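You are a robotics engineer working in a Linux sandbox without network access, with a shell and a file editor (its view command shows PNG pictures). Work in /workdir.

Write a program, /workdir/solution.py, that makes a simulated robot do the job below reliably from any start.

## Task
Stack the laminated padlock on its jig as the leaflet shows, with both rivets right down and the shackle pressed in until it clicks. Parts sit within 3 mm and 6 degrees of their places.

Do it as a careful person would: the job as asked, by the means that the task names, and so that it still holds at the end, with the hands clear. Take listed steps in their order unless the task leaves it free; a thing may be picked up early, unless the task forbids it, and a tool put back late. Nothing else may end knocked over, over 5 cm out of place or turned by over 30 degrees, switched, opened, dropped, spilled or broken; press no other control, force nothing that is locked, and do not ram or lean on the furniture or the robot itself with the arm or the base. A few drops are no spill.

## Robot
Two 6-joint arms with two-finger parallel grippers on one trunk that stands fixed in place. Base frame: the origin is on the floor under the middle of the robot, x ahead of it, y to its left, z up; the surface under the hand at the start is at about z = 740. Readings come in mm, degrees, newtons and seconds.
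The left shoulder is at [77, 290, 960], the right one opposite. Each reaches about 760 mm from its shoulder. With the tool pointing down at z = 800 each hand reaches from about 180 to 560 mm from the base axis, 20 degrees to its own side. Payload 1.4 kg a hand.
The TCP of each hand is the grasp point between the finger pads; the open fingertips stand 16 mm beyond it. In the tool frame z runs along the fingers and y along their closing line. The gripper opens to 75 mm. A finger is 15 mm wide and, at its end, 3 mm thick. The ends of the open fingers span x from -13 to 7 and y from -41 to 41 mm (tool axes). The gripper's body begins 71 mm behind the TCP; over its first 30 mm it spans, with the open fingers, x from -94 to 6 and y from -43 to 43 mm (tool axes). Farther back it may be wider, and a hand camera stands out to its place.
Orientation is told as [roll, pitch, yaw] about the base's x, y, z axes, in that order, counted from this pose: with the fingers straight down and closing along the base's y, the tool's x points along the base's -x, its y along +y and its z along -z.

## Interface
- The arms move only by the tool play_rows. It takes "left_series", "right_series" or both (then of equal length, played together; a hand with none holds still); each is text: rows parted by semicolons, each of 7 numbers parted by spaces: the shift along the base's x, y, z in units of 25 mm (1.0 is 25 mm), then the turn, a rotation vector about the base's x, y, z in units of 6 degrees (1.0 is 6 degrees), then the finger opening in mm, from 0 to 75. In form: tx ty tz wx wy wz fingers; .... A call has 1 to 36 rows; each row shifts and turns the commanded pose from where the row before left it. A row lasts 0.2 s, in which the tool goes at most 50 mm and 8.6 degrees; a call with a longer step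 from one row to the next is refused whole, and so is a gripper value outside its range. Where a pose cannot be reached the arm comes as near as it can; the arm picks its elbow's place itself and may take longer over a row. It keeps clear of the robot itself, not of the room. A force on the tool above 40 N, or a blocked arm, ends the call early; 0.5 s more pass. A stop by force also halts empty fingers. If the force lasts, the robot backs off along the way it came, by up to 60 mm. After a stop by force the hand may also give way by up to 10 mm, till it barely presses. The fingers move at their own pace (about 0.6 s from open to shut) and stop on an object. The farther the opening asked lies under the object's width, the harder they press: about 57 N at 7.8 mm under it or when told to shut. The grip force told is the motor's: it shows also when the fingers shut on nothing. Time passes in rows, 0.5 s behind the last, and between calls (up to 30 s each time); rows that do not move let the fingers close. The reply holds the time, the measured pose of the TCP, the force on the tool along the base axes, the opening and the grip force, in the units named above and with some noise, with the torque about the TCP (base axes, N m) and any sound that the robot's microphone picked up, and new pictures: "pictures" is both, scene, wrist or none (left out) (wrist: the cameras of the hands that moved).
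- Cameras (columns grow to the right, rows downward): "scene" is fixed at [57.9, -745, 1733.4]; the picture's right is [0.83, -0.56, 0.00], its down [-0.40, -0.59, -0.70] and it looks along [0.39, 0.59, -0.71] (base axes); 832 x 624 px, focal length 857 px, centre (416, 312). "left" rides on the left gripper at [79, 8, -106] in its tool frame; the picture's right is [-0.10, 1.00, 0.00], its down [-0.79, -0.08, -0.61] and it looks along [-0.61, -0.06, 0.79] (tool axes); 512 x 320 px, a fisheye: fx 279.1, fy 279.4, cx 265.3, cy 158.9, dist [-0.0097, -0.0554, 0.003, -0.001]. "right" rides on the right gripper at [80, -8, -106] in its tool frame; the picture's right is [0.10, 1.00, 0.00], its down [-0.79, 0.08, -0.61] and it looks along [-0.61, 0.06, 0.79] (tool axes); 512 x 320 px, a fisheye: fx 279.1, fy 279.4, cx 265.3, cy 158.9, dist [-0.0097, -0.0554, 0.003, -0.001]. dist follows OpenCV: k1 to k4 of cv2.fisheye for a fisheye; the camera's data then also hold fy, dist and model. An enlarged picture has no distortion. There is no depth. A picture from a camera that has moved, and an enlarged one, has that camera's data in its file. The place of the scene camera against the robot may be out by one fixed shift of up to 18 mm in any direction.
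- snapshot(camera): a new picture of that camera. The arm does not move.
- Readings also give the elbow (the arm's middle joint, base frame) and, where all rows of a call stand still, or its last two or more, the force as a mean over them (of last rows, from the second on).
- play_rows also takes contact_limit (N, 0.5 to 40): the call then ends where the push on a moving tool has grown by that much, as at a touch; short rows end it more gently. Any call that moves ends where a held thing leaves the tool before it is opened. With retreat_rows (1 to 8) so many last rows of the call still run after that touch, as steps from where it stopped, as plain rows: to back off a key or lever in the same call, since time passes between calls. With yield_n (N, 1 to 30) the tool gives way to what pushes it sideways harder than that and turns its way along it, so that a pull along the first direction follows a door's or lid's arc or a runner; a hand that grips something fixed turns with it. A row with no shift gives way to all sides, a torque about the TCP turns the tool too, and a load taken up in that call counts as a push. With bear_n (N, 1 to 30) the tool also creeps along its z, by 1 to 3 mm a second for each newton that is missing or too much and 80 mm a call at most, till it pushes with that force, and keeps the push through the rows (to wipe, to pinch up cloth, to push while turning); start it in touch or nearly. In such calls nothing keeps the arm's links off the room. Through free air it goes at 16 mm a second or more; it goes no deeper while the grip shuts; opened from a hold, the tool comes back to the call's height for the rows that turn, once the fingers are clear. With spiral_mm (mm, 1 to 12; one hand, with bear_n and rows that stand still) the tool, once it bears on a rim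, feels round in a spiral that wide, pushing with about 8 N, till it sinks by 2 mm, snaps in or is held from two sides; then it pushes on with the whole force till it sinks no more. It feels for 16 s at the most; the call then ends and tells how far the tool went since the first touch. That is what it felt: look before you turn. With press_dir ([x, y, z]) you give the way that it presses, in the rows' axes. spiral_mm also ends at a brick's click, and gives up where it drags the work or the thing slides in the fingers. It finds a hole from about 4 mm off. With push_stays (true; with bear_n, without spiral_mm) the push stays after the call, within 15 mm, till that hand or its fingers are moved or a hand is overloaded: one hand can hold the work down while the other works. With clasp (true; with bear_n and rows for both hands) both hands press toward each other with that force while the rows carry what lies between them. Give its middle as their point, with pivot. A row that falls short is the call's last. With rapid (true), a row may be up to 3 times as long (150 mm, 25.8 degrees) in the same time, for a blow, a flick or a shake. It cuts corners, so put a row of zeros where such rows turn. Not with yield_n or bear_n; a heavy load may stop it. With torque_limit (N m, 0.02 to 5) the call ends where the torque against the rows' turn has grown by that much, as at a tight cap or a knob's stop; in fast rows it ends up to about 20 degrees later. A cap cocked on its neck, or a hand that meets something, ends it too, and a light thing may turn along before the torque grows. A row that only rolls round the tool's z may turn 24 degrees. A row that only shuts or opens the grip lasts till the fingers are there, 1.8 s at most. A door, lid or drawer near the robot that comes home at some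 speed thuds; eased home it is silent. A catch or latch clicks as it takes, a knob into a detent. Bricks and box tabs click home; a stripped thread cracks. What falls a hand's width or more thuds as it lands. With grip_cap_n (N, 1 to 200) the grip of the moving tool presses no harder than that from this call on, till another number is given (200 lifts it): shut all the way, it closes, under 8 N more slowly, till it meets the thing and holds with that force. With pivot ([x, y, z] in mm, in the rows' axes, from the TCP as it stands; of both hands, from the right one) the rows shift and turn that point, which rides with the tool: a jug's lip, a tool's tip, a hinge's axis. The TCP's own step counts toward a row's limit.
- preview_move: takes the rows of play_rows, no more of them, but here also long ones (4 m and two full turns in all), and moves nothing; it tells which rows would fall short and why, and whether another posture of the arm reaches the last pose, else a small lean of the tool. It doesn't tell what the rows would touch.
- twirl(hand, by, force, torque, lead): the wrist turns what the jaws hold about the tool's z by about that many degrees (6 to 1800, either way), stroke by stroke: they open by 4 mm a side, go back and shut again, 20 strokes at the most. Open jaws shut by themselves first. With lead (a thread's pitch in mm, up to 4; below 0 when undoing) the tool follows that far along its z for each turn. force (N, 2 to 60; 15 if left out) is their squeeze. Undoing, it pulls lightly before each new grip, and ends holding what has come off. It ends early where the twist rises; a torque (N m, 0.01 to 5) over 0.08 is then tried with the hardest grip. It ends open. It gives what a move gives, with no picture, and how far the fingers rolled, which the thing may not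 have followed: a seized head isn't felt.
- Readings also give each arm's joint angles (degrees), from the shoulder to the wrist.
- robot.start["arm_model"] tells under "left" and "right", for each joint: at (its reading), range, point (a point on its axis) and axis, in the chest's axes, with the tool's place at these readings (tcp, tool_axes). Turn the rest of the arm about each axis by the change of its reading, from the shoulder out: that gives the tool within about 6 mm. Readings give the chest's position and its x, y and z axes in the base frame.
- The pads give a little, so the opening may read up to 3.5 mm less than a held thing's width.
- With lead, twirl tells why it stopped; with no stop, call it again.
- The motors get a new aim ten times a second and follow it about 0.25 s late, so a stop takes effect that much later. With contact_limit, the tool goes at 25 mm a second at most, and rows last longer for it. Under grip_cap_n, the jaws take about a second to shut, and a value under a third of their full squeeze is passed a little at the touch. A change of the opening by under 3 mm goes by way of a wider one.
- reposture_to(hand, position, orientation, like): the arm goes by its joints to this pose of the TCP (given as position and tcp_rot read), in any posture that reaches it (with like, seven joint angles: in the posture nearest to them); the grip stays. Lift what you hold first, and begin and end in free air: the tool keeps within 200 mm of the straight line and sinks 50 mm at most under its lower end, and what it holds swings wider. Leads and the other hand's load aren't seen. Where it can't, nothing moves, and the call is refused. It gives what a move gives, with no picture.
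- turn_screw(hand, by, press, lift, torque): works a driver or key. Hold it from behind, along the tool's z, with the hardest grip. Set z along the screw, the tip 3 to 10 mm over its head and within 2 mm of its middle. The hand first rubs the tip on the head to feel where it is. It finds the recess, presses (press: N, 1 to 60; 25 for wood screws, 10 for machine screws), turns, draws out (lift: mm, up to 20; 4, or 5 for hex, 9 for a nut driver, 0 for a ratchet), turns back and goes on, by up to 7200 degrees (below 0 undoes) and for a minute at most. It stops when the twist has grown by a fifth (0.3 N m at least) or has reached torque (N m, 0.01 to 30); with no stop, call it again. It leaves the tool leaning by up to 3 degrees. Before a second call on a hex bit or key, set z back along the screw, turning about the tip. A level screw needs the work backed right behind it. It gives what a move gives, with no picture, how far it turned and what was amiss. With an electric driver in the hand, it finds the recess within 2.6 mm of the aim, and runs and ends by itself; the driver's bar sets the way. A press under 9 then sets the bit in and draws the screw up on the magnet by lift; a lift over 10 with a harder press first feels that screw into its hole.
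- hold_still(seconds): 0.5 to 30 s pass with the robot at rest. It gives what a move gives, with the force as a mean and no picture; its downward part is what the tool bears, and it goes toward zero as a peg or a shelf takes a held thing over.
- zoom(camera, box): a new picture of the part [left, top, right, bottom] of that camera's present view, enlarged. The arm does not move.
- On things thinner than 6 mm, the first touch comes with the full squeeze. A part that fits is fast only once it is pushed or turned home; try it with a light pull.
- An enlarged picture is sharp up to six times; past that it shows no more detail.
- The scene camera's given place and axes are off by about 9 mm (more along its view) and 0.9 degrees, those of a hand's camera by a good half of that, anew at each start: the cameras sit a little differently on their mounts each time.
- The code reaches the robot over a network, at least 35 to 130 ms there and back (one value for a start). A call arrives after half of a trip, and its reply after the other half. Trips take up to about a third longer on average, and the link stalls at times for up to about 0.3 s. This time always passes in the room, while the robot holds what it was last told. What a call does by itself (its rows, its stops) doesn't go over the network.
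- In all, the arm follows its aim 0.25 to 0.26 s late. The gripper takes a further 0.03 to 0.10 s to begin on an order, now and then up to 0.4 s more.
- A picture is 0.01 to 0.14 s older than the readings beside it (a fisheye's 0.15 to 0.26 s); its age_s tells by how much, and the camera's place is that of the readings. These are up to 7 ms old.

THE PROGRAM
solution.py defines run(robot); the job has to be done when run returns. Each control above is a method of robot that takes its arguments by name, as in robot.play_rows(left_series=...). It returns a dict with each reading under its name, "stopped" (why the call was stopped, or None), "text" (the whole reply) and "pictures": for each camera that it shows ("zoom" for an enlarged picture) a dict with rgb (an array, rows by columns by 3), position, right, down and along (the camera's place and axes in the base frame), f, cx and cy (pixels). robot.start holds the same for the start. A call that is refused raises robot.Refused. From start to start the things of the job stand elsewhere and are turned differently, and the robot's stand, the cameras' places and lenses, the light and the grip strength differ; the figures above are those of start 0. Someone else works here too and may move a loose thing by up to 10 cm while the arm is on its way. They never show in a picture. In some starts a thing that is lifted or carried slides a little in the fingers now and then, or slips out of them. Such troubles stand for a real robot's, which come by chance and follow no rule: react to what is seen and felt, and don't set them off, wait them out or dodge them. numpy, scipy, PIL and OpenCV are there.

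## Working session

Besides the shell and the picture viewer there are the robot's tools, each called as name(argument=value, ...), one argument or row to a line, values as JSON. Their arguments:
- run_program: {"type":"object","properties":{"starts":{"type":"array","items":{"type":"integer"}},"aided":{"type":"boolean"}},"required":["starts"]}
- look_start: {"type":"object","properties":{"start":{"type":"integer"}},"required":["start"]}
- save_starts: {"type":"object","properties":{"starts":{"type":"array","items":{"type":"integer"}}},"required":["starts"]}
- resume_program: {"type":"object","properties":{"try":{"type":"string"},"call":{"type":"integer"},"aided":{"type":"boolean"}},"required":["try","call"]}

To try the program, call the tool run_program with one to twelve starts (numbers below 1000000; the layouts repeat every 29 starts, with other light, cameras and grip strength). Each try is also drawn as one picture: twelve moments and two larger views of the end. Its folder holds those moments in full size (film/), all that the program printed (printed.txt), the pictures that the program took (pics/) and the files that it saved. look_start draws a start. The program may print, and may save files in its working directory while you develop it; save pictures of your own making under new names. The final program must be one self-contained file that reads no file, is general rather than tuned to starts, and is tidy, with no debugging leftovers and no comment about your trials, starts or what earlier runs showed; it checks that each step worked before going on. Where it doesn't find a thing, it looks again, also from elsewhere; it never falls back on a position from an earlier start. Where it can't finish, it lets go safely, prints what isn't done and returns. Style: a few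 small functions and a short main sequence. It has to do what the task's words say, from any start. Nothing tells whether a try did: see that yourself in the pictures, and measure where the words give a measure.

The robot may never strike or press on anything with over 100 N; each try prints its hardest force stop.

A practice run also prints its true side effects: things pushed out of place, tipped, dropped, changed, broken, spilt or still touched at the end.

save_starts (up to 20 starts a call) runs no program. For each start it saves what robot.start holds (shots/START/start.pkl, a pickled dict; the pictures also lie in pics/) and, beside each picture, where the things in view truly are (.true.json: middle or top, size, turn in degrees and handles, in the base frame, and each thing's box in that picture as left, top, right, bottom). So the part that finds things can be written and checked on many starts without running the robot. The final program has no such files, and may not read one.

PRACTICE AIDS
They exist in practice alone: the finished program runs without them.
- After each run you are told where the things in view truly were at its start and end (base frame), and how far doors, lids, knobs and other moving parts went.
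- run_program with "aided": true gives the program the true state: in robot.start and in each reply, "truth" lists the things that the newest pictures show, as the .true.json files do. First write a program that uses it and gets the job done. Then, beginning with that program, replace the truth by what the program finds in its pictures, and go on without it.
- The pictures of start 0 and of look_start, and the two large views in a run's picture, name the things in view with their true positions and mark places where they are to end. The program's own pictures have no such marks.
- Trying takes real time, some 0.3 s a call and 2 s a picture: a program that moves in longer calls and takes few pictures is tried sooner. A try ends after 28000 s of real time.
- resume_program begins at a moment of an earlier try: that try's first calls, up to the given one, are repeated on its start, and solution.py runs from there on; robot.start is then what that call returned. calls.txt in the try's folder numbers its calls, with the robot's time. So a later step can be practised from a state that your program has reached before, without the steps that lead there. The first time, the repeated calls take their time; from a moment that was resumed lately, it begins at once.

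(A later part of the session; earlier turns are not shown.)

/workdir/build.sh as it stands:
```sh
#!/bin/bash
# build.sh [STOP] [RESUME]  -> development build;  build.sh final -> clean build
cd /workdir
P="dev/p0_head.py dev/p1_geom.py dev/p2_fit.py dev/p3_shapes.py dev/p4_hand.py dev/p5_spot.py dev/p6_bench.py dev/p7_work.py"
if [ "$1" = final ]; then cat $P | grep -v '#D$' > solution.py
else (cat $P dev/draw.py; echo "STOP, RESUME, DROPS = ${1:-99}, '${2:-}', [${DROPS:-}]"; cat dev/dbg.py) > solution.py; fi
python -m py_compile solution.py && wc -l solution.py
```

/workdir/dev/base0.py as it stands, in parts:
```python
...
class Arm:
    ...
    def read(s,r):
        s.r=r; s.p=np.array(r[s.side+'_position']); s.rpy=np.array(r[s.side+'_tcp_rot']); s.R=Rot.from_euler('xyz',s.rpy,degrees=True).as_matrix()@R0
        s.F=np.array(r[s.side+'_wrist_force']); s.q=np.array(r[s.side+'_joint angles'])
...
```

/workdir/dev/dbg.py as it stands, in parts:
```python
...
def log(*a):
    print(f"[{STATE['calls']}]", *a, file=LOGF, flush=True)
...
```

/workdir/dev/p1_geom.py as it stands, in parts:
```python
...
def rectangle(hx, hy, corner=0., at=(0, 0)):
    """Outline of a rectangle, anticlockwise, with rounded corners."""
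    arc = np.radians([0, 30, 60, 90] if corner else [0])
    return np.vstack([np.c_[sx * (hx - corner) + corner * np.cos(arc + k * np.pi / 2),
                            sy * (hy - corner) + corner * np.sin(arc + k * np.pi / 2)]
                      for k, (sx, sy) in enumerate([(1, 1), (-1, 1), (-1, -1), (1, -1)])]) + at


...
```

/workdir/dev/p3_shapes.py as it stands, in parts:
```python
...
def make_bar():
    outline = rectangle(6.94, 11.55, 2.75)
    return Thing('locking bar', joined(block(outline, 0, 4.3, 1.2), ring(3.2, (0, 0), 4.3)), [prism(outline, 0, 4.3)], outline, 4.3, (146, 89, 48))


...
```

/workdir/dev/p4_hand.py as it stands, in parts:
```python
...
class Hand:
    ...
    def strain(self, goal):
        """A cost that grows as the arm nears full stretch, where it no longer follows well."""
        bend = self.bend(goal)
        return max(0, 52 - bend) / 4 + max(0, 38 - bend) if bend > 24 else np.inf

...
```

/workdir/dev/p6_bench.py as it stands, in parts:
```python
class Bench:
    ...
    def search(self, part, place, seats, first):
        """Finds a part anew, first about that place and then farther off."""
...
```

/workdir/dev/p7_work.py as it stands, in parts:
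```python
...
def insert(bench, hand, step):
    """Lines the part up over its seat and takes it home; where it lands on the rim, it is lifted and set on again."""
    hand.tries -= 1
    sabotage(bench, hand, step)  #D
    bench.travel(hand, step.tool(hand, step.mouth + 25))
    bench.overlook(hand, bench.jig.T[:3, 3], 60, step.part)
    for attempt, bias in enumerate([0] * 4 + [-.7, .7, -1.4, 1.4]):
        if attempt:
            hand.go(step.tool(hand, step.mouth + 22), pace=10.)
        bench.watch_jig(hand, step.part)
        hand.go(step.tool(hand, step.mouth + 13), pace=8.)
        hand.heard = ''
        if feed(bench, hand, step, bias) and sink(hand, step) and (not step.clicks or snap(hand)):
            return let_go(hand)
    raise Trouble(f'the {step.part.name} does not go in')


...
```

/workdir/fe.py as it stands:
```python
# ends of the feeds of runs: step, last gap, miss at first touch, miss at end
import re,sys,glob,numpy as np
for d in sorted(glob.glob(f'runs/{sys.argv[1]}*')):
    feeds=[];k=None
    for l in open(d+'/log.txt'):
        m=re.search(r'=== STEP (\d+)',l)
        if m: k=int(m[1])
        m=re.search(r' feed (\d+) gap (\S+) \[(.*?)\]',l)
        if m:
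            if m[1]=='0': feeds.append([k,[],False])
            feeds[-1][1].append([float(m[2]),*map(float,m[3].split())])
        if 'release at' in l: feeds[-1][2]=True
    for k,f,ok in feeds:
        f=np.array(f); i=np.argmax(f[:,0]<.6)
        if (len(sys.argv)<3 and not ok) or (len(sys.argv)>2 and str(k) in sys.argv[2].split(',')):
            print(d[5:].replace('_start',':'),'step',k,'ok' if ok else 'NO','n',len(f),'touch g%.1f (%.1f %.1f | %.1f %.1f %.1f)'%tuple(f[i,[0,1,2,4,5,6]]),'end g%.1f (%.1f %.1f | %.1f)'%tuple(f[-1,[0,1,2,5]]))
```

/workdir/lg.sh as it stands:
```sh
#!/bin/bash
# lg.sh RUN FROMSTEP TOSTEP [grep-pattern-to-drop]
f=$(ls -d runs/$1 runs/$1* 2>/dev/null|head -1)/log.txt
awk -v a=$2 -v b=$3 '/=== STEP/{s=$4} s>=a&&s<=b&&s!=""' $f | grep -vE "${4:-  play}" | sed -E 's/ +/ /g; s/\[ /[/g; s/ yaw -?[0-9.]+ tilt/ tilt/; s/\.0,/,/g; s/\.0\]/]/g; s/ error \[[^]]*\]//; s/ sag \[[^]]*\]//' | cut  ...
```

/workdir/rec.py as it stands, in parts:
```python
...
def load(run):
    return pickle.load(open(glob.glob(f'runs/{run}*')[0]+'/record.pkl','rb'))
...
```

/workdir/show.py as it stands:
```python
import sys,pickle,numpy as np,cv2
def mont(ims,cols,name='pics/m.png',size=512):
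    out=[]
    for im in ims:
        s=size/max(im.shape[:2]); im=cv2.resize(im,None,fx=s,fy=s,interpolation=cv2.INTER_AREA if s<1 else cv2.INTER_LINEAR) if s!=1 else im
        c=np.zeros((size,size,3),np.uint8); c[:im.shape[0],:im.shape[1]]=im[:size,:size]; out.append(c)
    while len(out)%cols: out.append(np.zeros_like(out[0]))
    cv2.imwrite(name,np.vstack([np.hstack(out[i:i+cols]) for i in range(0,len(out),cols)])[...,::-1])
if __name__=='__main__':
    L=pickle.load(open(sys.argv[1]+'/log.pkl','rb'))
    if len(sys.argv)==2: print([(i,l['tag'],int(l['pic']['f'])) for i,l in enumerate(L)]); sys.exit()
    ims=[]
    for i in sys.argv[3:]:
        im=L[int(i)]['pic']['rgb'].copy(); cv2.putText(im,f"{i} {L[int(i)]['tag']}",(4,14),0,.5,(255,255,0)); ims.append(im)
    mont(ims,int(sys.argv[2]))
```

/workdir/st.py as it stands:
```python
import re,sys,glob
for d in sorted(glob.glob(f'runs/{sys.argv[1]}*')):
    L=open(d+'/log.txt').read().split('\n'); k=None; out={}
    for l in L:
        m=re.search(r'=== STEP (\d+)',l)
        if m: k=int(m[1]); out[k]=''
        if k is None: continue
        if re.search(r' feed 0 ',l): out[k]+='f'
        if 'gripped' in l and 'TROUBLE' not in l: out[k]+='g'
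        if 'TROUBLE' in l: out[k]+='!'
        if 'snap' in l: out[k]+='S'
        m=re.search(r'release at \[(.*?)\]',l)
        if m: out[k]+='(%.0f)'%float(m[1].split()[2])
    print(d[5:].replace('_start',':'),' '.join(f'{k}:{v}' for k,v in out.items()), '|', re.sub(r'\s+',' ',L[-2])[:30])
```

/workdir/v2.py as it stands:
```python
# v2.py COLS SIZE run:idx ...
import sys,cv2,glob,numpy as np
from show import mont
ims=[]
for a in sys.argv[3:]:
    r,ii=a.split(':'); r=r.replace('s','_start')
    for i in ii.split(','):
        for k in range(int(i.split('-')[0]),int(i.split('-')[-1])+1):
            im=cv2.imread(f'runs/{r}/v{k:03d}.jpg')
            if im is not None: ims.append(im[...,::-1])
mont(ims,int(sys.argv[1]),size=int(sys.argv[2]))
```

```bash
cd /workdir && sed -i 's|return max(0, 52 - bend) / 4 + max(0, 38 - bend) if bend > 24|return max(0, 57 - bend) / 5 + max(0, 42 - bend) if bend > 24|' dev/p4_hand.py && python st.py 026_start3[5-8] && python fe.py 026_start3[5-8] 6 7 | cut -c1-200 | head -60
```

```text
026:35 0:g!gf(4) 1:gff(1) 2:gf(-0) 3:gf(2) 4:gf(1) 5:gf(3) 6:gffff(2) 7:gf(-0) 8:gf(2) 9:gf(1) 10:gf(1)S | [623] END cpu 209
026:36 0:gf(1) 1:gf(2) 2:gf(-0) 3:gf(-0) 4:gf(0) 5:gf(2) 6:gfff(2) 7:g!gf(1) 8:gf(3) 9:gf(2) 10:gf(-0)S | [499] END cpu 177
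026:37 0:gf(1) 1:gf(-0) 2:gf(0) 3:gf(1) 4:gf(1) 5:gf(1) 6:gf(2) 7:gf(1) 8:gf(3) 9:gf(3) 10:gfS(0) | [416] END cpu 165
026:38 0:gf(4) 1:gf(3) 2:gf(0) 3:gf(3) 4:gf(2) 5:gf(2) 6:gf(1) 7:gf(3) 8:gf(3) 9:gf(2) 10:gff(1)S | [470] END cpu 83
026:35 step 6 NO n 13 touch g-0.6 (1.5 -0.3 | 0.1 1.2 0.2) end g-1.5 (-1.2 -3.3 | 2.5)
026:35 step 6 NO n 14 touch g-1.6 (0.1 -0.2 | -0.2 1.4 -0.0) end g-1.6 (-1.1 -1.1 | 2.4)
026:35 step 6 NO n 14 touch g0.5 (0.4 0.6 | 0.1 2.4 0.2) end g-1.6 (-1.6 -0.8 | 4.0)
026:35 step 6 ok n 14 touch g-1.3 (-1.5 -0.7 | 0.0 2.2 0.3) end g-2.8 (-2.2 -1.4 | 2.5)
026:36 step 6 NO n 15 touch g0.4 (-0.3 0.7 | 0.3 -0.7 -0.0) end g0.9 (-1.6 0.1 | 3.4)
026:36 step 6 NO n 22 touch g0.2 (-1.4 -0.3 | 0.0 -1.1 0.0) end g-2.2 (-0.2 0.5 | -0.4)
026:36 step 6 ok n 14 touch g0.1 (0.9 0.0 | 0.2 1.5 0.1) end g-2.6 (-0.1 -0.4 | 1.6)
026:37 step 6 ok n 8 touch g-2.7 (-0.5 0.2 | 0.2 1.4 -0.1) end g-2.7 (-0.5 0.2 | 1.4)
026:38 step 6 ok n 9 touch g-1.0 (-0.1 -0.7 | -0.1 1.3 -0.1) end g-2.2 (-0.0 -0.7 | 1.5)
```

```bash
cd /workdir && ./lg.sh 026_start35 6 6 '  play| settle| locate|overlook|sightings|scrutinise| refit' | head -50 | cut -c1-130; grep -n "locking bar at" runs/026_start35/log.txt | sed -n '6,14p' | cut -c1-40
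```

```text
[350] === STEP 6 cpu 179 t 511.8 389.8
[350] plan locking bar right direct cost 0.2 own lean 20 tool [15.00 -0.64 -1.78] open 34.1 foot 0.9
[354] PIC 128 locking bar at [68.31 -199.48 -1.72 -0.41 4.98 -5.65] TRUE [574, -247, 750] tilt 0 z [748, 753]
[356] PIC 129 locking bar at [68.90 -199.49 -1.91 0.24 -1.64 -4.63] TRUE [574, -247, 750] tilt 0 z [748, 753]
[362] PIC 130 locking bar at [68.89 -199.60 -1.90 0.25 -1.66 -4.49] TRUE [574, -247, 750] tilt 0 z [748, 753]
[363] gripped 21.5 [-0.32 0.06 0.33 0.41 0.19 0.00]
[366] PIC 132 locking bar at [1.78 -6.45 51.14 -1.40 0.03 0.12] TRUE [505, -54, 805] tilt 2 z [802, 808]
[367] feed 0 gap 11.6 [-0.55 1.98 -16.64 0.47 -0.08 -0.20] lag [2.72 -5.10 5.75]
[368] feed 1 gap 10.1 [-1.18 -0.91 -15.07 0.08 0.29 -0.16] lag [3.78 -3.75 7.55]
[370] PIC 133 locking bar at [0.70 -1.67 37.67 -0.31 -0.26 0.16] TRUE [504, -49, 792] tilt 1 z [789, 794]
[370] feed 2 gap 6.5 [-0.42 1.38 -11.47 0.28 0.29 -0.10] lag [2.79 -3.86 7.30]
[371] feed 3 gap 3.4 [1.02 0.38 -8.43 0.12 -0.03 -0.15] lag [1.76 -3.78 6.64]
[373] PIC 134 locking bar at [-1.32 -0.34 33.10 0.02 -2.08 -0.14] TRUE [502, -48, 787] tilt 1 z [784, 789]
[373] feed 4 gap 1.9 [1.69 0.21 -6.90 -0.18 2.07 0.20] lag [0.75 -3.50 6.22]
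[374] feed 5 gap -0.6 [1.47 -0.28 -4.45 0.06 1.18 0.21] lag [-0.12 -3.10 4.10]
[376] PIC 135 locking bar at [-0.92 1.43 29.88 -0.10 -1.35 -0.11] TRUE [502, -46, 783] tilt 2 z [781, 786]
[376] feed 6 gap -1.3 [1.43 -1.58 -3.68 -0.01 1.35 0.17] lag [-0.70 -3.31 6.17]
[377] feed 7 gap -1.4 [-0.45 -2.28 -3.62 -0.31 1.51 -0.14] lag [0.19 -1.74 9.10]
[379] PIC 136 locking bar at [1.33 3.01 29.78 0.29 -1.82 0.35] TRUE [505, -44, 783] tilt 2 z [781, 786]
[379] feed 8 gap -1.4 [-0.69 -3.34 -3.58 -0.43 1.80 -0.28] lag [1.18 0.08 12.04]
[380] feed 9 gap -2.0 [-1.29 -3.44 -3.04 -0.53 1.89 -0.22] lag [2.00 1.53 14.14]
[382] PIC 137 locking bar at [1.79 2.86 29.67 0.55 -2.34 0.34] TRUE [505, -44, 783] tilt 2 z [781, 786]
[382] feed 10 gap -1.5 [-1.16 -3.22 -3.47 -0.74 2.29 -0.28] lag [2.48 2.52 14.52]
[383] feed 11 gap -1.7 [-1.30 -3.17 -3.30 -0.93 2.38 -0.35] lag [3.04 3.75 14.34]
[385] PIC 138 locking bar at [1.83 2.91 29.66 1.06 -2.57 0.43] TRUE [505, -44, 783] tilt 1 z [781, 786]
[385] feed 12 gap -1.5 [-1.19 -3.27 -3.46 -1.25 2.48 -0.37] lag [3.42 4.92 14.70]
[387] PIC 139 locking bar at [-1.86 -0.15 51.98 0.05 2.29 0.15] TRUE [502, -47, 806] tilt 4 z [803, 809]
[389] PIC 140 locking bar at [-1.89 -5.77 34.45 -0.88 -1.01 -0.24] TRUE [502, -53, 788] tilt 3 z [785, 791]
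[389] feed 0 gap 3.3 [1.83 5.67 -8.25 0.80 1.08 0.30] lag [-3.73 -6.30 -10.09]
[390] feed 1 gap 14.4 [-4.26 -0.47 -19.43 -0.37 1.70 0.18] lag [1.02 -4.73 1.26]
[391] feed 2 gap 13.4 [-2.99 -0.84 -18.42 -0.27 1.61 0.22] lag [2.51 -3.94 3.55]
[392] feed 3 gap 11.3 [0.28 0.42 -16.25 -0.12 0.60 0.00] lag [1.37 -4.36 4.71]
[394] PIC 141 locking bar at [0.29 0.15 39.07 -0.22 1.49 -0.02] TRUE [504, -47, 793] tilt 3 z [790, 796]
[394] feed 4 gap 7.9 [0.13 -0.40 -12.87 0.34 -1.47 0.08] lag [1.06 -4.37 3.76]
[395] feed 5 gap 2.8 [0.47 -0.72 -7.75 0.23 -1.28 0.04] lag [0.85 -3.71 2.31]
[397] PIC 142 locking bar at [0.26 -0.01 29.58 0.13 -1.42 0.08] TRUE [504, -47, 783] tilt 3 z [781, 786]
[397] feed 6 gap -1.6 [0.14 -0.24 -3.38 -0.24 1.41 -0.02] lag [1.16 -3.39 -0.10]
[398] feed 7 gap -1.8 [0.14 -0.17 -3.18 -0.24 1.41 -0.02] lag [0.99 -3.18 2.70]
[400] PIC 143 locking bar at [0.33 0.17 29.63 0.21 -1.47 0.06] TRUE [504, -47, 783] tilt 2 z [781, 786]
[400] feed 8 gap -1.6 [0.09 -0.42 -3.43 -0.32 1.45 0.00] lag [0.92 -2.91 5.30]
[401] feed 9 gap -1.7 [-0.24 -0.51 -3.34 -0.43 1.54 -0.04] lag [1.11 -2.37 8.20]
[403] PIC 144 locking bar at [1.24 0.71 29.66 0.53 -1.90 0.10] TRUE [505, -46, 783] tilt 2 z [781, 786]
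[403] feed 10 gap -1.5 [-0.77 -1.04 -3.46 -0.68 1.85 -0.04] lag [1.80 -1.37 10.41]
[404] feed 11 gap -1.6 [-1.28 -0.44 -3.43 -0.87 2.04 -0.01] lag [3.08 -0.86 10.37]
[406] PIC 145 locking bar at [1.43 0.89 29.61 0.88 -2.41 0.13] TRUE [505, -46, 783] tilt 1 z [781, 786]
[406] feed 12 gap -1.6 [-0.95 -1.23 -3.41 -1.06 2.33 -0.07] lag [4.44 -0.59 10.39]
[407] feed 13 gap -1.6 [-1.15 -1.15 -3.40 -1.07 2.44 0.02] lag [5.50 0.49 10.37]
[409] PIC 146 locking bar at [-1.62 1.14 52.73 0.01 2.13 0.25] TRUE [502, -46, 807] tilt 4 z [804, 810]
[411] PIC 147 locking bar at [-1.92 -2.96 37.16 -0.45 0.94 0.05] TRUE [502, -50, 791] tilt 3 z [789, 794]
[411] feed 0 gap 6.0 [2.09 2.87 -10.96 0.52 -0.90 0.01] lag [-4.75 -5.20 -9.85]
714:[373] PIC 134 locking bar at [-1.32 
721:[376] PIC 135 locking bar at [-0.92 
728:[379] PIC 136 locking bar at [ 1.33 
735:[382] PIC 137 locking bar at [ 1.79 
742:[385] PIC 138 locking bar at [ 1.83 
747:[387] PIC 139 locking bar at [-1.86 
751:[389] PIC 140 locking bar at [-1.89 
762:[394] PIC 141 locking bar at [ 0.29 
769:[397] PIC 142 locking bar at [ 0.26 
```

```bash
cd /workdir && cat > hb.py <<'E'
# bias of the estimated place of a held part over the jig
import re,sys,glob,pickle,numpy as np
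out={}
for d in sorted(sum([glob.glob(f'runs/{a}_*') for a in sys.argv[1:]],[])):
    if d[5:8]=='026' and int(d.split('start')[1]) not in (35,36,37,38): continue
    R,_=pickle.load(open(d+'/record.pkl','rb')); step=-1; rows={}; nf={}
    J=[t for r in R if r[2].get('truth') for t in (r[2]['truth']['things'] if isinstance(r[2]['truth'],dict) else r[2]['truth']) if t['name']=='keyhole plate' and abs(t['centre'][2]-758)<1 and abs(t['centre'][0]-506)<3]
    if not J: continue
    j=np.mean([t['centre'] for t in J],0)
    for l in open(d+'/log.txt'):
        m=re.search(r'=== STEP (\d+)',l)
        if m: step=int(m[1])
        if 'gripped' in l: rows[step]=[]; nf[step]=0
        if ' feed 0 ' in l: nf[step]+=1
        m=re.search(r'PIC \d+ (.*) at \[(.*?)\] TRUE \[(.*?)\].* z \[(.*?)\]',l)
        if m and step in rows:
            e=np.array(m[2].split(),float); t=np.array(m[3].split(','),float)
            if np.abs(e[:2]).max()<8 and e[2]>{2:16,6:29,8:33,9:33,10:33}.get(step,38) and np.abs(t[:2]-j[:2]-e[:2]).max()<20: rows[step].append(t-j-e[:3])
    for s,r in rows.items():
        if r: out.setdefault(s,[]).append((d[5:],np.median(r,0),nf[s]))
for s in sorted(out):
    A=np.array([r[1] for r in out[s]]); print(s,len(A),'mean',A.mean(0).round(1),'sd',A.std(0).round(1))
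for s in (6,7):
    print(s,' '.join('%.1f,%.1f:%d'%(r[1][0],r[1][2],r[2]) for r in out[s]))
E
python hb.py 020 022 026
```

```text
0 27 mean [-0.3 -0.1 -6. ] sd [0.3 0.3 0.3]
1 27 mean [ 0.1 -0.1 -5.8] sd [0.3 0.3 0.2]
2 27 mean [-0.3 -0.1  2.1] sd [0.4 0.4 0.3]
3 27 mean [  0.1  -0.4 -21. ] sd [ 0.8  1.  15.8]
4 26 mean [  0.1  -0.4 -26.8] sd [ 0.7  1.2 14. ]
5 26 mean [ 0.1 -0.1 -5.7] sd [0.5 0.4 0.3]
6 26 mean [-0.2 -0.1 -5.7] sd [0.8 0.4 0.6]
7 26 mean [ 0.4 -0.2 -5.7] sd [0.7 0.5 0.3]
10 24 mean [ 0.5 -0.3 24. ] sd [0.6 0.6 0.5]
6 0.3,-6.0:1 -1.9,-4.8:2 0.5,-6.0:1 -0.6,-5.9:3 -0.2,-5.9:1 0.1,-5.7:1 -0.8,-5.0:1 0.5,-6.1:1 -0.2,-5.6:1 -0.3,-5.3:2 0.5,-6.4:1 -0.7,-5.0:1 -1.9,-4.4:8 0.2,-5.5:1 -0.1,-5.7:1 -0.5,-6.2:6 0.3,-5.8:1 -0.2,-6.0:2 0.4,-6.3:2 0.4,-5.6:1 0.7,-5.6:1 0.6,-6.3:1 -2.4,-4.2:4 0.1,-6.5:3 -0.7,-5.8:1 0.1,-5.8:1
7 0.8,-5.8:2 0.4,-6.1:2 1.2,-6.0:2 -0.4,-5.7:1 1.3,-5.7:2 0.9,-6.0:1 0.5,-5.9:1 1.1,-5.3:1 1.3,-5.6:1 1.2,-6.1:1 -0.3,-5.2:1 0.4,-6.0:1 0.9,-5.6:5 0.1,-5.1:1 1.0,-5.9:1 -0.6,-5.8:1 0.6,-5.6:2 0.1,-5.7:1 -0.7,-5.2:2 -0.6,-5.4:1 1.4,-5.7:5 0.4,-5.4:1 -0.5,-5.8:1 -0.1,-5.8:1 -0.6,-5.7:1 0.0,-6.2:1
```

```bash
cd /workdir && cat >> hb.py <<'E'
print([r[0] for r in out[6] if r[1][0]<-1.5],[r[0] for r in out[7] if r[1][0]>1.15])
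E
python hb.py 020 022 026 | tail -1; grep -E '^\[(35[0-9]|36[0-6])\]' runs/026_start35/log.txt | grep -v play | sed -E 's/ +/ /g' | cut -c1-150; python v2.py 3 560 026s35:127-132
```

```text
['020_start15', '022_start13', '026_start35'] ['020_start16', '020_start18', '020_start23', '020_start24', '022_start5']
[350] locate 0.64 doubt 1.9 [-1.44 -2.11 -1.42 -0.17 0.01 -0.31] twist 0.081
[350] refit latch plate 0.85 [ 0.38 -0.26 0.30 -0.04 0.20 0.06] 0.86 [ 0.46 -0.28 0.26 -0.19 0.45 -0.09]
[350] PIC 126 latch plate at [ 0.38 -0.26 26.50 -0.04 0.20 0.06] TRUE [506.0, -47.0, 778.0] yaw -90.0 tilt 0 z [776.0, 781.0]
[350] seated True [ 0.38 -0.26 0.30 -0.04 0.20 0.06]
[350] === STEP 6 cpu 179 t 511.8 389.8
[350] plan locking bar right direct cost 0.2 own lean 20 tool [15.00 -0.64 -1.78] open 34.1 foot 0.9
[353] locate 0.60 doubt 6.2 [-1.65 7.48 2.79 2.37 0.70 0.36] twist 0.071
[353] PIC 127 overlook
[354] locate 0.65 doubt 1.2 [-0.17 0.02 0.30 0.08 0.08 0.01] twist 0.073
[354] refit locking bar 0.70 [ 0.49 -0.03 0.01 -0.01 -0.02 0.63] 0.66 [ 0.23 -0.00 0.22 0.74 -4.27 0.81]
[354] PIC 128 locking bar at [ 68.31 -199.48 -1.72 -0.41 4.98 -5.65] TRUE [574.0, -247.0, 750.0] yaw -95.0 tilt 0 z [748.0, 753.0]
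[355] settle 1 [-0.90 -0.23 -1.36 -0.00 0.23 -0.33] drift [-0.28 3.51 -1.31 0.03 -0.38 -0.17]
[356] locate 0.60 doubt 2.4 [ 0.33 0.40 -0.22 0.03 0.20 0.04] twist 0.073
[356] refit locking bar 0.63 [-0.15 0.00 0.01 -0.00 -0.01 0.24] 0.75 [ 0.34 0.00 -0.18 0.89 -6.60 1.02]
[356] PIC 129 locking bar at [ 68.90 -199.49 -1.91 0.24 -1.64 -4.63] TRUE [574.0, -247.0, 750.0] yaw -95.0 tilt 0 z [748.0, 753.0]
[361] settle 4 [ 0.54 0.12 1.46 0.17 0.24 -0.16] drift [-1.21 3.14 -3.18 -0.19 -0.29 0.07]
[362] locate 0.62 doubt 2.1 [-0.30 0.72 -1.44 -0.37 -0.07 -0.08] twist 0.074
[362] refit locking bar 0.73 [-0.01 -0.12 0.00 0.01 -0.01 0.14] 0.74 [ 0.04 -0.13 -0.04 0.30 -0.29 0.35]
[362] PIC 130 locking bar at [ 68.89 -199.60 -1.90 0.25 -1.66 -4.49] TRUE [574.0, -247.0, 750.0] yaw -95.0 tilt 0 z [748.0, 753.0]
[363] gripped 21.5 [-0.32 0.06 0.33 0.41 0.19 0.00]
[365] locate 0.67 doubt 6.2 [ 1.92 -7.26 -0.87 -1.36 -0.70 0.10] twist 0.075
[365] PIC 131 overlook
[366] refit locking bar 0.60 [-0.05 0.24 -0.26 0.09 1.36 -0.08] 0.73 [ 2.10 0.57 -1.87 0.22 0.52 -0.21]
[366] locate 0.73 doubt 1.2 [ 0.21 -0.04 0.35 -0.13 -0.01 -0.07] twist 0.075
[366] PIC 132 locking bar at [ 1.78 -6.45 51.14 -1.40 0.03 0.12] TRUE [505.0, -54.0, 805.0] yaw -90.0 tilt 2 z [802.0, 808.0]
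```

View /workdir/pics/m.png

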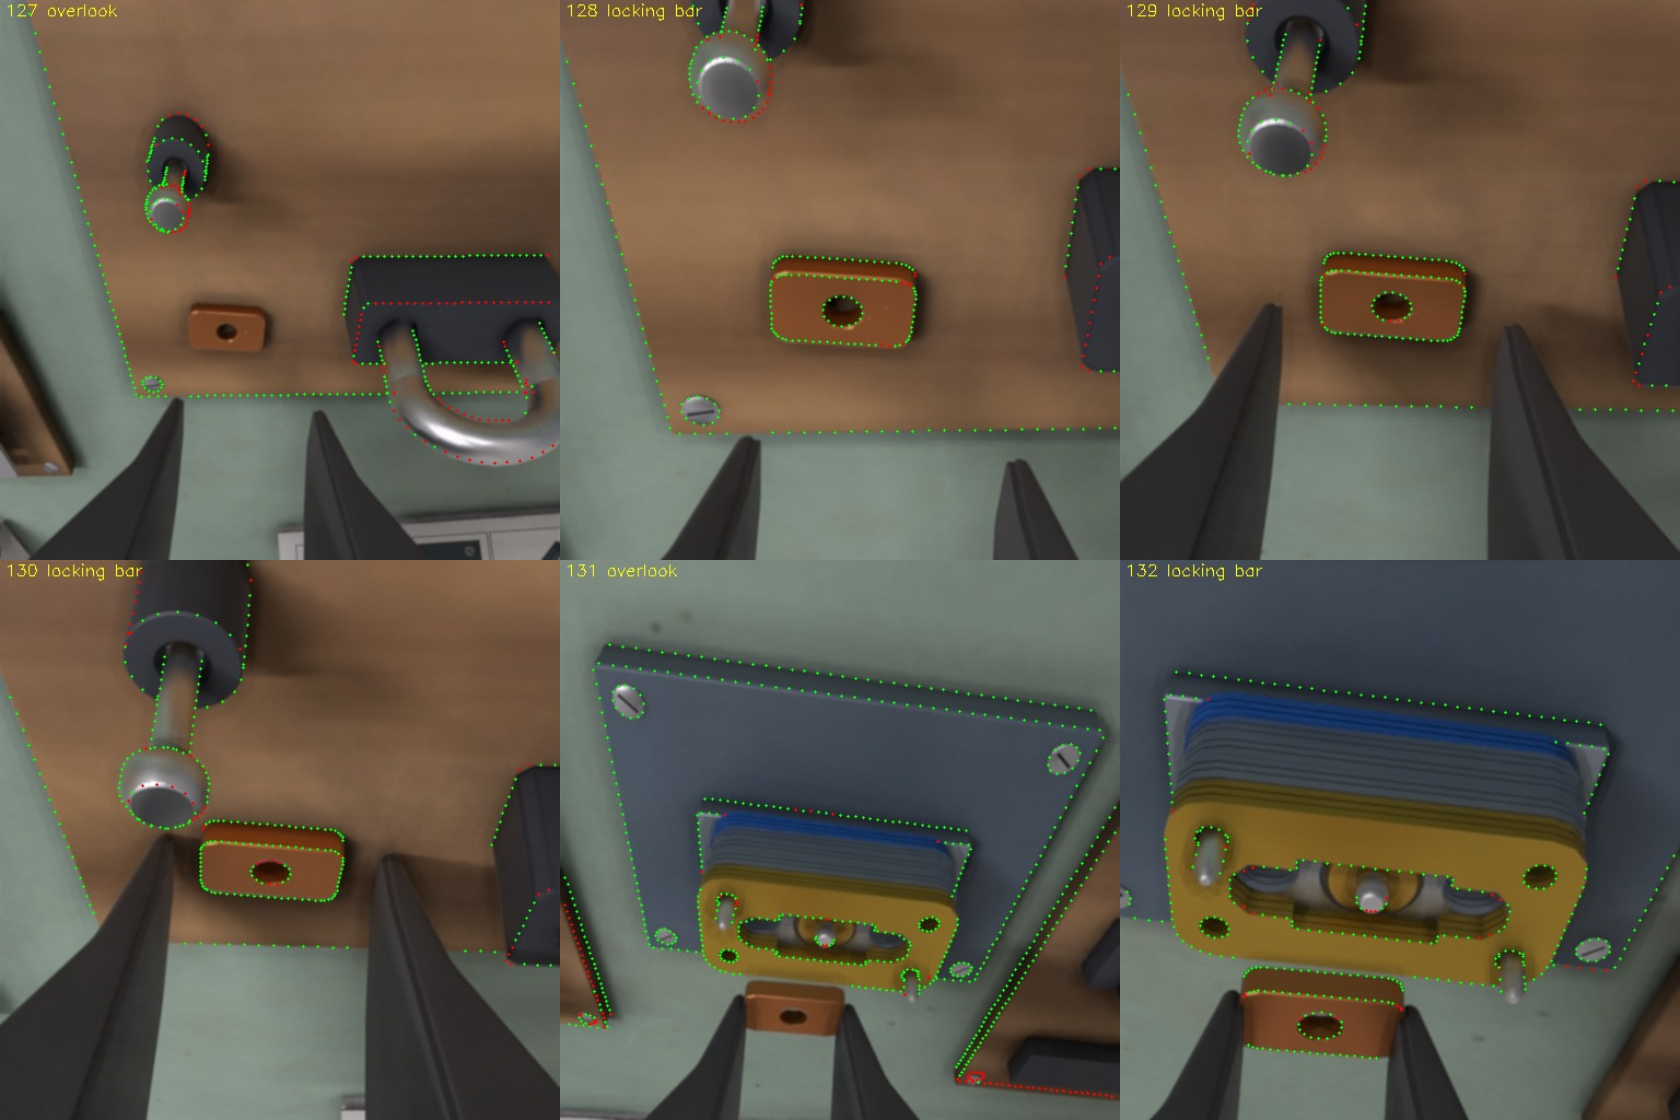

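```bash
cd /workdir && cat > hs.py <<'E'
# first in-hand refit after each grip: tight and loose shifts
import re,sys,glob,numpy as np
np.set_printoptions(precision=1,suppress=True,linewidth=200)
out={}
for d in sorted(sum([glob.glob(f'runs/{a}_*') for a in sys.argv[1:]],[])):
    if d[5:8]=='026' and int(d.split('start')[1]) not in (35,36,37,38): continue
    held=False
    for l in open(d+'/log.txt'):
        if 'gripped' in l and 'TROUBLE' not in l: held=True; first=True
        if 'release at' in l or 'TROUBLE' in l: held=False
        m=re.search(r'refit (.*) (\d\.\d\d) \[(.*?)\] (\d\.\d\d) \[(.*?)\]',l)
        if m and held:
            out.setdefault(m[1],[]).append([first,float(m[2]),*map(float,m[3].split()),float(m[4]),*map(float,m[5].split())]); first=False
for k,r in out.items():
    A=np.array(r,float); F=A[A[:,0]>0]
    print(k,len(F),'q %.2f %.2f'%(F[:,1].mean(),F[:,8].mean()),'tight',F[:,[2,4,6]].mean(0),F[:,[2,4,6]].std(0),'loose',F[:,[9,11,13]].mean(0),F[:,[9,11,13]].std(0))
    S=A[A[:,8]-.1>A[:,1]]; print('   slid',len(S),'of',len(A),' '.join('%s(%.1f %.1f %.0f)'%('*'*int(s[0]),s[9],s[11],s[13]) for s in S[:14]))
E
python hs.py 020 022 026
```

```text
keyhole plate 28 q 0.85 0.85 tight [ 0.2 -0.   0.3] [0.4 0.3 0.2] loose [ 0.2 -0.1  0.3] [0.6 0.3 0.2]
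   slid 0 of 181 
core plate 81 q 0.78 0.78 tight [-0.  -0.   0.1] [0.3 0.6 0.3] loose [-0.  -0.   0.1] [0.4 0.6 0.3]
   slid 1 of 422 (-0.1 1.4 0)
lock cylinder 27 q 0.56 0.60 tight [0.1 0.  0.4] [0.3 0.4 0.5] loose [ 0.5 -0.4  1.4] [0.6 0.6 1. ]
   slid 8 of 132 (-0.2 1.9 2) *(0.4 -1.7 2) (-1.3 0.7 0) (1.4 -1.4 3) *(0.6 -0.5 3) *(2.4 -1.5 1) (-1.6 0.9 -0) (0.5 -0.8 3)
latch plate 26 q 0.83 0.83 tight [-0.   0.1  0.1] [0.3 0.5 0.1] loose [-0.   0.1  0.1] [0.4 0.6 0.1]
   slid 0 of 124 
locking bar 26 q 0.74 0.77 tight [ 0.1 -0.2  0.5] [0.2 0.2 0.6] loose [ 0.8 -0.7  0.2] [1.  0.8 0.7]
   slid 4 of 336 *(2.0 -2.2 0) (1.6 -0.8 -1) (0.3 0.2 -2) *(2.1 -1.9 1)
shackle plate 26 q 0.82 0.82 tight [-0.1  0.1  0.2] [0.3 0.5 0.1] loose [-0.1  0.1  0.2] [0.4 0.5 0.1]
   slid 0 of 215 
rivet 50 q 0.56 0.72 tight [ 0.1  0.1 -0. ] [0.2 0.2 0.5] loose [ 0.3 -0.1  0.1] [0.5 0.5 0.2]
   slid 24 of 273 *(1.8 1.0 -0) *(-0.0 -1.0 0) *(1.9 -1.4 0) *(-0.2 0.2 0) *(1.1 -0.7 -0) *(0.3 -0.7 1) *(-0.3 -0.5 0) *(0.4 -0.9 0) *(-0.5 0.2 -0) *(-0.1 0.4 -0) *(0.7 0.0 0) *(0.5 -0.5 0) *(0.3 -0.1 0) *(0.2 -0.6 0)
shackle 24 q 0.69 0.71 tight [ 0.2 -0.   0.1] [0.6 0.3 0.3] loose [ 0.2 -0.   0.1] [0.6 0.4 0.3]
   slid 2 of 123 *(0.9 0.3 -0) (2.1 -0.1 0)
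```

```bash
cd /workdir && python - <<'E'
def sub(f,a,b):
    s=open(f).read(); assert a in s,(f,a); open(f,'w').write(s.replace(a,b))
sub('dev/p3_shapes.py','rectangle(6.94, 11.55, 2.75)','rectangle(6.89, 11.46, 2.75)')
sub('dev/p7_work.py','enumerate([0] * 4 + [-.7, .7, -1.4, 1.4])','enumerate([0, 0, -.8, .8, 0, 1.6, -1.6, 2.4])')
E
./build.sh
```

```text
1402 solution.py
```

run_program(
  starts=[29,30,31,32,33,34,39,40],
  aided=true,
)

```text
start 29: the program ran to its end; ended at 722 s after 565 calls; force stops 0; side effects: none; picture: runs/027_start29/film.png
truly, at the start (base frame, mm): keyhole plate middle [462.0, 70.0, 760.0], turned -90.0 degrees; core plate middle [462.0, 166.0, 760.0], turned -90.0 degrees; core plate middle [590.0, 70.0, 760.0], turned -90.0 degrees; core plate middle [526.0, 166.0, 760.0], turned -90.0 degrees; latch plate middle [590.0, 166.0, 760.0], turned -90.0 degrees; shackle plate middle [526.0, 70.0, 760.0], turned -90.0 degrees; lock cylinder middle [521.0, -189.0, 758.0], turned -115.0 degrees; locking bar middle [478.0, -208.0, 760.0], turned -86.0 degrees; rivet middle [476.0, -255.0, 765.0], turned -90.0 degrees; rivet middle [524.0, -255.0, 765.0], turned -90.0 degrees; shackle middle [562.0, -184.0, 780.0], turned -90.0 degrees; lock case middle [458.0, -384.0, 761.0], turned -86.0 degrees; dead bolt middle [536.0, -374.0, 757.0], turned -90.0 degrees; cover plate middle [608.0, -384.0, 759.0], turned -90.0 degrees
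truly, at the end (base frame, mm): keyhole plate middle [506.0, -47.0, 758.0], turned -90.0 degrees; core plate middle [506.0, -47.0, 763.0], turned -90.0 degrees; core plate middle [506.0, -47.0, 773.0], turned -90.0 degrees; core plate middle [506.0, -47.0, 768.0], turned -90.0 degrees; latch plate middle [506.0, -47.0, 778.0], turned -90.0 degrees; shackle plate middle [506.0, -47.0, 784.0], turned -90.0 degrees; locking bar middle [506.0, -46.0, 778.0], turned -91.0 degrees; rivet middle [497.0, -22.0, 773.0], turned -90.0 degrees; rivet middle [516.0, -72.0, 773.0], turned -90.0 degrees; shackle middle [506.0, -47.0, 793.0], turned -90.0 degrees; lock case middle [458.0, -384.0, 761.0], turned -86.0 degrees; dead bolt middle [536.0, -374.0, 757.0], turned -90.0 degrees; bolt keep middle [536.0, -458.0, 758.0], turned -90.0 degrees; cover plate middle [608.0, -384.0, 759.0], turned -90.0 degrees
Trying again: the jig is not seen where it should be.
Trying again: the shackle is not seen where it was.
Trying again: stopped in row 8 (right hand): the held thing left the tool; the commanded pose is now the measured one.

start 30: the program ran to its end; ended at 550 s after 463 calls; force stops 0; side effects: none; picture: runs/027_start30/film.png
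truly, at the start (base frame, mm): keyhole plate middle [462.0, 70.0, 760.0], turned -90.0 degrees; core plate middle [465.0, 165.0, 760.0], turned -93.0 degrees; core plate middle [588.0, 75.0, 760.0], turned -86.0 degrees; core plate middle [526.0, 166.0, 760.0], turned -90.0 degrees; latch plate middle [590.0, 166.0, 760.0], turned -90.0 degrees; shackle plate middle [525.0, 64.0, 760.0], turned -89.0 degrees; lock cylinder middle [510.0, -208.0, 758.0], turned -99.0 degrees; locking bar middle [513.0, -165.0, 750.0], turned -88.0 degrees; rivet middle [476.0, -255.0, 765.0], turned -90.0 degrees; rivet middle [524.0, -255.0, 765.0], turned -90.0 degrees; shackle middle [562.0, -184.0, 780.0], turned -90.0 degrees; lock case middle [458.0, -384.0, 761.0], turned -86.0 degrees; dead bolt middle [536.0, -374.0, 757.0], turned -90.0 degrees
truly, at the end (base frame, mm): keyhole plate middle [506.0, -47.0, 758.0], turned -90.0 degrees; core plate middle [506.0, -47.0, 763.0], turned -90.0 degrees; core plate middle [506.0, -47.0, 768.0], turned -90.0 degrees; core plate middle [506.0, -47.0, 773.0], turned -90.0 degrees; latch plate middle [506.0, -47.0, 778.0], turned -90.0 degrees; shackle plate middle [506.0, -48.0, 784.0], turned -90.0 degrees; lock cylinder middle [506.0, -46.0, 771.0], turned -102.0 degrees; locking bar middle [506.0, -47.0, 778.0], turned -90.0 degrees; rivet middle [497.0, -22.0, 773.0], turned -90.0 degrees; rivet middle [515.0, -72.0, 773.0], turned -90.0 degrees; shackle middle [506.0, -48.0, 793.0], turned -91.0 degrees; lock case middle [458.0, -384.0, 761.0], turned -86.0 degrees; dead bolt middle [536.0, -374.0, 757.0], turned -90.0 degrees; bolt keep middle [536.0, -458.0, 758.0], turned -90.0 degrees; cover plate middle [608.0, -384.0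, 759.0], turned -90.0 degrees; padlock leaflet middle [741.0, -89.0, 873.0], turned -93.0 degrees

start 31: the program ran to its end; ended at 685 s after 607 calls; force stops 0; side effects: none; picture: runs/027_start31/film.png
truly, at the start (base frame, mm): keyhole plate middle [462.0, 70.0, 760.0], turned -90.0 degrees; core plate middle [462.0, 163.0, 760.0], turned -88.0 degrees; core plate middle [591.0, 84.0, 760.0], turned -89.0 degrees; core plate middle [526.0, 166.0, 760.0], turned -90.0 degrees; latch plate middle [591.0, 169.0, 760.0], turned -93.0 degrees; shackle plate middle [523.0, 64.0, 760.0], turned -91.0 degrees; lock cylinder middle [518.0, -169.0, 758.0], turned -87.0 degrees; locking bar middle [492.0, -205.0, 750.0], turned -82.0 degrees; rivet middle [476.0, -255.0, 765.0], turned -90.0 degrees; rivet middle [524.0, -255.0, 765.0], turned -90.0 degrees; shackle middle [562.0, -184.0, 780.0], turned -90.0 degrees; lock case middle [458.0, -384.0, 761.0], turned -86.0 degrees; dead bolt middle [536.0, -374.0, 757.0], turned -90.0 degrees; cover plate middle [608.0, -384.0, 759.0], turned -90.0 degrees; bolt keep middle [536.0, -458.0, 758.0], turned -90.0 degrees
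truly, at the end (base frame, mm): keyhole plate middle [506.0, -47.0, 758.0], turned -90.0 degrees; core plate middle [506.0, -47.0, 768.0], turned -90.0 degrees; core plate middle [506.0, -47.0, 773.0], turned -90.0 degrees; core plate middle [506.0, -47.0, 763.0], turned -90.0 degrees; latch plate middle [506.0, -47.0, 778.0], turned -90.0 degrees; shackle plate middle [506.0, -48.0, 784.0], turned -90.0 degrees; locking bar middle [506.0, -47.0, 778.0], turned -90.0 degrees; rivet middle [497.0, -23.0, 773.0], turned -90.0 degrees; rivet middle [515.0, -73.0, 773.0], turned -89.0 degrees; shackle middle [506.0, -48.0, 793.0], turned -90.0 degrees; lock case middle [458.0, -384.0, 761.0], turned -86.0 degrees; dead bolt middle [536.0, -374.0, 757.0], turned -90.0 degrees; bolt keep middle [536.0, -458.0, 758.0], turned -90.0 degrees; cover plate middle [608.0, -384.0, 759.0], turned -90.0 degrees
Trying again: the rivet is not seen where it was.

start 32: the program ran to its end; ended at 622 s after 531 calls; force stops 0; side effects: none; picture: runs/027_start32/film.png
truly, at the start (base frame, mm): keyhole plate middle [462.0, 70.0, 760.0], turned -90.0 degrees; core plate middle [462.0, 166.0, 760.0], turned -90.0 degrees; core plate middle [590.0, 70.0, 760.0], turned -90.0 degrees; core plate middle [523.0, 172.0, 760.0], turned -91.0 degrees; latch plate middle [590.0, 172.0, 760.0], turned -89.0 degrees; shackle plate middle [526.0, 70.0, 760.0], turned -90.0 degrees; lock cylinder middle [495.0, -168.0, 758.0], turned -80.0 degrees; locking bar middle [497.0, -213.0, 750.0], turned -100.0 degrees; rivet middle [524.0, -255.0, 765.0], turned -90.0 degrees; shackle middle [562.0, -184.0, 780.0], turned -90.0 degrees; lock case middle [458.0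, -384.0, 761.0], turned -86.0 degrees; dead bolt middle [536.0, -374.0, 757.0], turned -90.0 degrees; bolt keep middle [536.0, -458.0, 758.0], turned -90.0 degrees; cover plate middle [608.0, -384.0, 759.0], turned -90.0 degrees
truly, at the end (base frame, mm): keyhole plate middle [506.0, -47.0, 758.0], turned -90.0 degrees; core plate middle [506.0, -47.0, 768.0], turned -90.0 degrees; core plate middle [506.0, -47.0, 773.0], turned -90.0 degrees; core plate middle [506.0, -47.0, 763.0], turned -90.0 degrees; latch plate middle [506.0, -47.0, 778.0], turned -90.0 degrees; shackle plate middle [506.0, -47.0, 784.0], turned -90.0 degrees; locking bar middle [506.0, -47.0, 778.0], turned -91.0 degrees; rivet middle [497.0, -22.0, 773.0], turned -88.0 degrees; rivet middle [516.0, -72.0, 773.0], turned -90.0 degrees; shackle middle [506.0, -47.0, 793.0], turned -90.0 degrees; lock case middle [458.0, -384.0, 761.0], turned -86.0 degrees; dead bolt middle [536.0, -374.0, 757.0], turned -90.0 degrees; bolt keep middle [536.0, -458.0, 758.0], turned -90.0 degrees; cover plate middle [608.0, -384.0, 759.0], turned -90.0 degrees

start 33: the program ran to its end; ended at 40 s after 28 calls; force stops 0; side effects: none; picture: runs/027_start33/film.png
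truly, at the start (base frame, mm): keyhole plate middle [462.0, 70.0, 760.0], turned -90.0 degrees; core plate middle [462.0, 166.0, 760.0], turned -90.0 degrees; core plate middle [590.0, 70.0, 760.0], turned -90.0 degrees; core plate middle [526.0, 166.0, 760.0], turned -90.0 degrees; latch plate middle [590.0, 166.0, 760.0], turned -90.0 degrees; shackle plate middle [528.0, 64.0, 760.0], turned -86.0 degrees; lock cylinder middle [509.0, -170.0, 758.0], turned -71.0 degrees; locking bar middle [505.0, -223.0, 750.0], turned -86.0 degrees; rivet middle [476.0, -255.0, 765.0], turned -90.0 degrees; rivet middle [524.0, -255.0, 765.0], turned -90.0 degrees; shackle middle [562.0, -184.0, 780.0], turned -90.0 degrees; lock case middle [458.0, -384.0, 761.0], turned -86.0 degrees; dead bolt middle [536.0, -374.0, 757.0], turned -90.0 degrees; cover plate middle [608.0, -384.0, 759.0], turned -90.0 degrees; bolt keep middle [536.0, -458.0, 758.0], turned -90.0 degrees
truly, at the end (base frame, mm): keyhole plate middle [462.0, 70.0, 760.0], turned -90.0 degrees; core plate middle [462.0, 166.0, 760.0], turned -90.0 degrees; core plate middle [590.0, 70.0, 760.0], turned -90.0 degrees; core plate middle [526.0, 166.0, 760.0], turned -90.0 degrees; latch plate middle [590.0, 166.0, 760.0], turned -90.0 degrees; shackle plate middle [528.0, 64.0, 760.0], turned -86.0 degrees; lock cylinder middle [509.0, -170.0, 758.0], turned -71.0 degrees; locking bar middle [505.0, -223.0, 750.0], turned -86.0 degrees; rivet middle [476.0, -255.0, 765.0], turned -90.0 degrees; rivet middle [524.0, -255.0, 765.0], turned -90.0 degrees; shackle middle [562.0, -184.0, 780.0], turned -90.0 degrees; lock case middle [458.0, -384.0, 761.0], turned -86.0 degrees; dead bolt middle [536.0,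 -374.0, 757.0], turned -90.0 degrees; bolt keep middle [536.0, -458.0, 758.0], turned -90.0 degrees; cover plate middle [608.0, -384.0, 759.0], turned -90.0 degrees
Stopped: not found: latch plate. Not fitted: keyhole plate, core plate, lock cylinder, core plate, core plate, latch plate, locking bar, shackle plate, rivet, rivet, shackle

start 34: the program ran to its end; ended at 537 s after 477 calls; force stops 0; side effects: none; picture: runs/027_start34/film.png
truly, at the start (base frame, mm): keyhole plate middle [462.0, 70.0, 760.0], turned -90.0 degrees; core plate middle [461.0, 156.0, 760.0], turned -87.0 degrees; core plate middle [590.0, 70.0, 760.0], turned -90.0 degrees; core plate middle [526.0, 166.0, 760.0], turned -90.0 degrees; latch plate middle [590.0, 166.0, 760.0], turned -90.0 degrees; shackle plate middle [528.0, 66.0, 760.0], turned -94.0 degrees; lock cylinder middle [488.0, -161.0, 758.0], turned -97.0 degrees; locking bar middle [513.0, -203.0, 750.0], turned -61.0 degrees; rivet middle [476.0, -255.0, 765.0], turned -90.0 degrees; rivet middle [524.0, -255.0, 765.0], turned -90.0 degrees; shackle middle [562.0, -184.0, 780.0], turned -90.0 degrees; lock case middle [458.0, -384.0, 761.0], turned -86.0 degrees; dead bolt middle [536.0, -374.0, 757.0], turned -90.0 degrees
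truly, at the end (base frame, mm): keyhole plate middle [506.0, -47.0, 758.0], turned -90.0 degrees; core plate middle [506.0, -47.0, 763.0], turned -90.0 degrees; core plate middle [506.0, -47.0, 773.0], turned -90.0 degrees; core plate middle [506.0, -47.0, 768.0], turned -90.0 degrees; latch plate middle [506.0, -47.0, 778.0], turned -90.0 degrees; shackle plate middle [506.0, -47.0, 784.0], turned -91.0 degrees; lock cylinder middle [506.0, -47.0, 771.0], turned -96.0 degrees; locking bar middle [505.0, -47.0, 778.0], turned -91.0 degrees; rivet middle [497.0, -22.0, 773.0], turned -89.0 degrees; rivet middle [515.0, -72.0, 773.0], turned -91.0 degrees; shackle middle [506.0, -47.0, 793.0], turned -90.0 degrees; lock case middle [458.0, -384.0, 761.0], turned -86.0 degrees; dead bolt middle [536.0, -374.0, 757.0], turned -90.0 degrees; bolt keep middle [536.0, -458.0, 758.0], turned -90.0 degrees; cover plate middle [608.0, -384.0, 759.0], turned -90.0 degrees
Trying again: stopped in row 10 (left hand): the held thing left the tool; the commanded pose is now the measured one.

start 39: the program ran to its end; ended at 568 s after 516 calls; force stops 0; side effects: none; picture: runs/027_start39/film.png
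truly, at the start (base frame, mm): keyhole plate middle [462.0, 70.0, 760.0], turned -90.0 degrees; core plate middle [462.0, 166.0, 760.0], turned -90.0 degrees; core plate middle [590.0, 70.0, 760.0], turned -90.0 degrees; core plate middle [523.0, 164.0, 760.0], turned -84.0 degrees; latch plate middle [590.0, 166.0, 760.0], turned -90.0 degrees; shackle plate middle [526.0, 70.0, 760.0], turned -90.0 degrees; lock cylinder middle [516.0, -168.0, 758.0], turned -61.0 degrees; locking bar middle [476.0, -207.0, 760.0], turned -90.0 degrees; rivet middle [476.0, -255.0, 765.0], turned -90.0 degrees; rivet middle [524.0, -255.0, 765.0], turned -90.0 degrees; shackle middle [562.0, -184.0, 780.0], turned -90.0 degrees; lock case middle [458.0, -384.0, 761.0], turned -86.0 degrees; dead bolt middle [536.0, -374.0, 757.0], turned -90.0 degrees
truly, at the end (base frame, mm): keyhole plate middle [506.0, -47.0, 758.0], turned -90.0 degrees; core plate middle [506.0, -47.0, 763.0], turned -90.0 degrees; core plate middle [506.0, -47.0, 768.0], turned -90.0 degrees; core plate middle [506.0, -47.0, 773.0], turned -90.0 degrees; latch plate middle [506.0, -47.0, 778.0], turned -90.0 degrees; shackle plate middle [506.0, -47.0, 784.0], turned -90.0 degrees; locking bar middle [507.0, -47.0, 778.0], turned -90.0 degrees; rivet middle [497.0, -22.0, 773.0], turned -90.0 degrees; rivet middle [515.0, -72.0, 773.0], turned -90.0 degrees; shackle middle [506.0, -47.0, 793.0], turned -90.0 degrees; lock case middle [458.0, -384.0, 761.0], turned -86.0 degrees; dead bolt middle [536.0, -374.0, 757.0], turned -90.0 degrees; bolt keep middle [536.0, -458.0, 758.0], turned -90.0 degrees; cover plate middle [608.0, -384.0, 759.0], turned -90.0 degrees; white lever middle [466.0, -723.0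, 759.0], turned -90.0 degrees

start 40: the program ran to its end; ended at 551 s after 498 calls; force stops 0; side effects: none; picture: runs/027_start40/film.png
truly, at the start (base frame, mm): keyhole plate middle [461.0, 61.0, 760.0], turned -93.0 degrees; core plate middle [464.0, 153.0, 760.0], turned -86.0 degrees; core plate middle [590.0, 70.0, 760.0], turned -90.0 degrees; core plate middle [525.0, 162.0, 760.0], turned -87.0 degrees; latch plate middle [587.0, 155.0, 760.0], turned -90.0 degrees; shackle plate middle [526.0, 70.0, 760.0], turned -90.0 degrees; lock cylinder middle [514.0, -159.0, 758.0], turned -91.0 degrees; locking bar middle [521.0, -207.0, 750.0], turned -84.0 degrees; rivet middle [476.0, -255.0, 765.0], turned -90.0 degrees; rivet middle [524.0, -255.0, 765.0], turned -90.0 degrees; shackle middle [562.0, -184.0, 780.0], turned -90.0 degrees; lock case middle [458.0, -384.0, 761.0], turned -86.0 degrees; dead bolt middle [536.0, -374.0, 757.0], turned -90.0 degrees
truly, at the end (base frame, mm): keyhole plate middle [506.0, -47.0, 758.0], turned -90.0 degrees; core plate middle [506.0, -47.0, 763.0], turned -90.0 degrees; core plate middle [506.0, -47.0, 768.0], turned -90.0 degrees; core plate middle [506.0, -47.0, 773.0], turned -90.0 degrees; latch plate middle [506.0, -47.0, 778.0], turned -90.0 degrees; shackle plate middle [506.0, -47.0, 784.0], turned -90.0 degrees; locking bar middle [506.0, -47.0, 778.0], turned -90.0 degrees; rivet middle [497.0, -22.0, 773.0], turned -90.0 degrees; rivet middle [516.0, -72.0, 773.0], turned -90.0 degrees; shackle middle [506.0, -47.0, 793.0], turned -90.0 degrees; lock case middle [458.0, -384.0, 761.0], turned -86.0 degrees; dead bolt middle [536.0, -374.0, 757.0], turned -90.0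 degrees; bolt keep middle [536.0, -458.0, 758.0], turned -90.0 degrees; cover plate middle [608.0, -384.0, 759.0], turned -90.0 degrees
```

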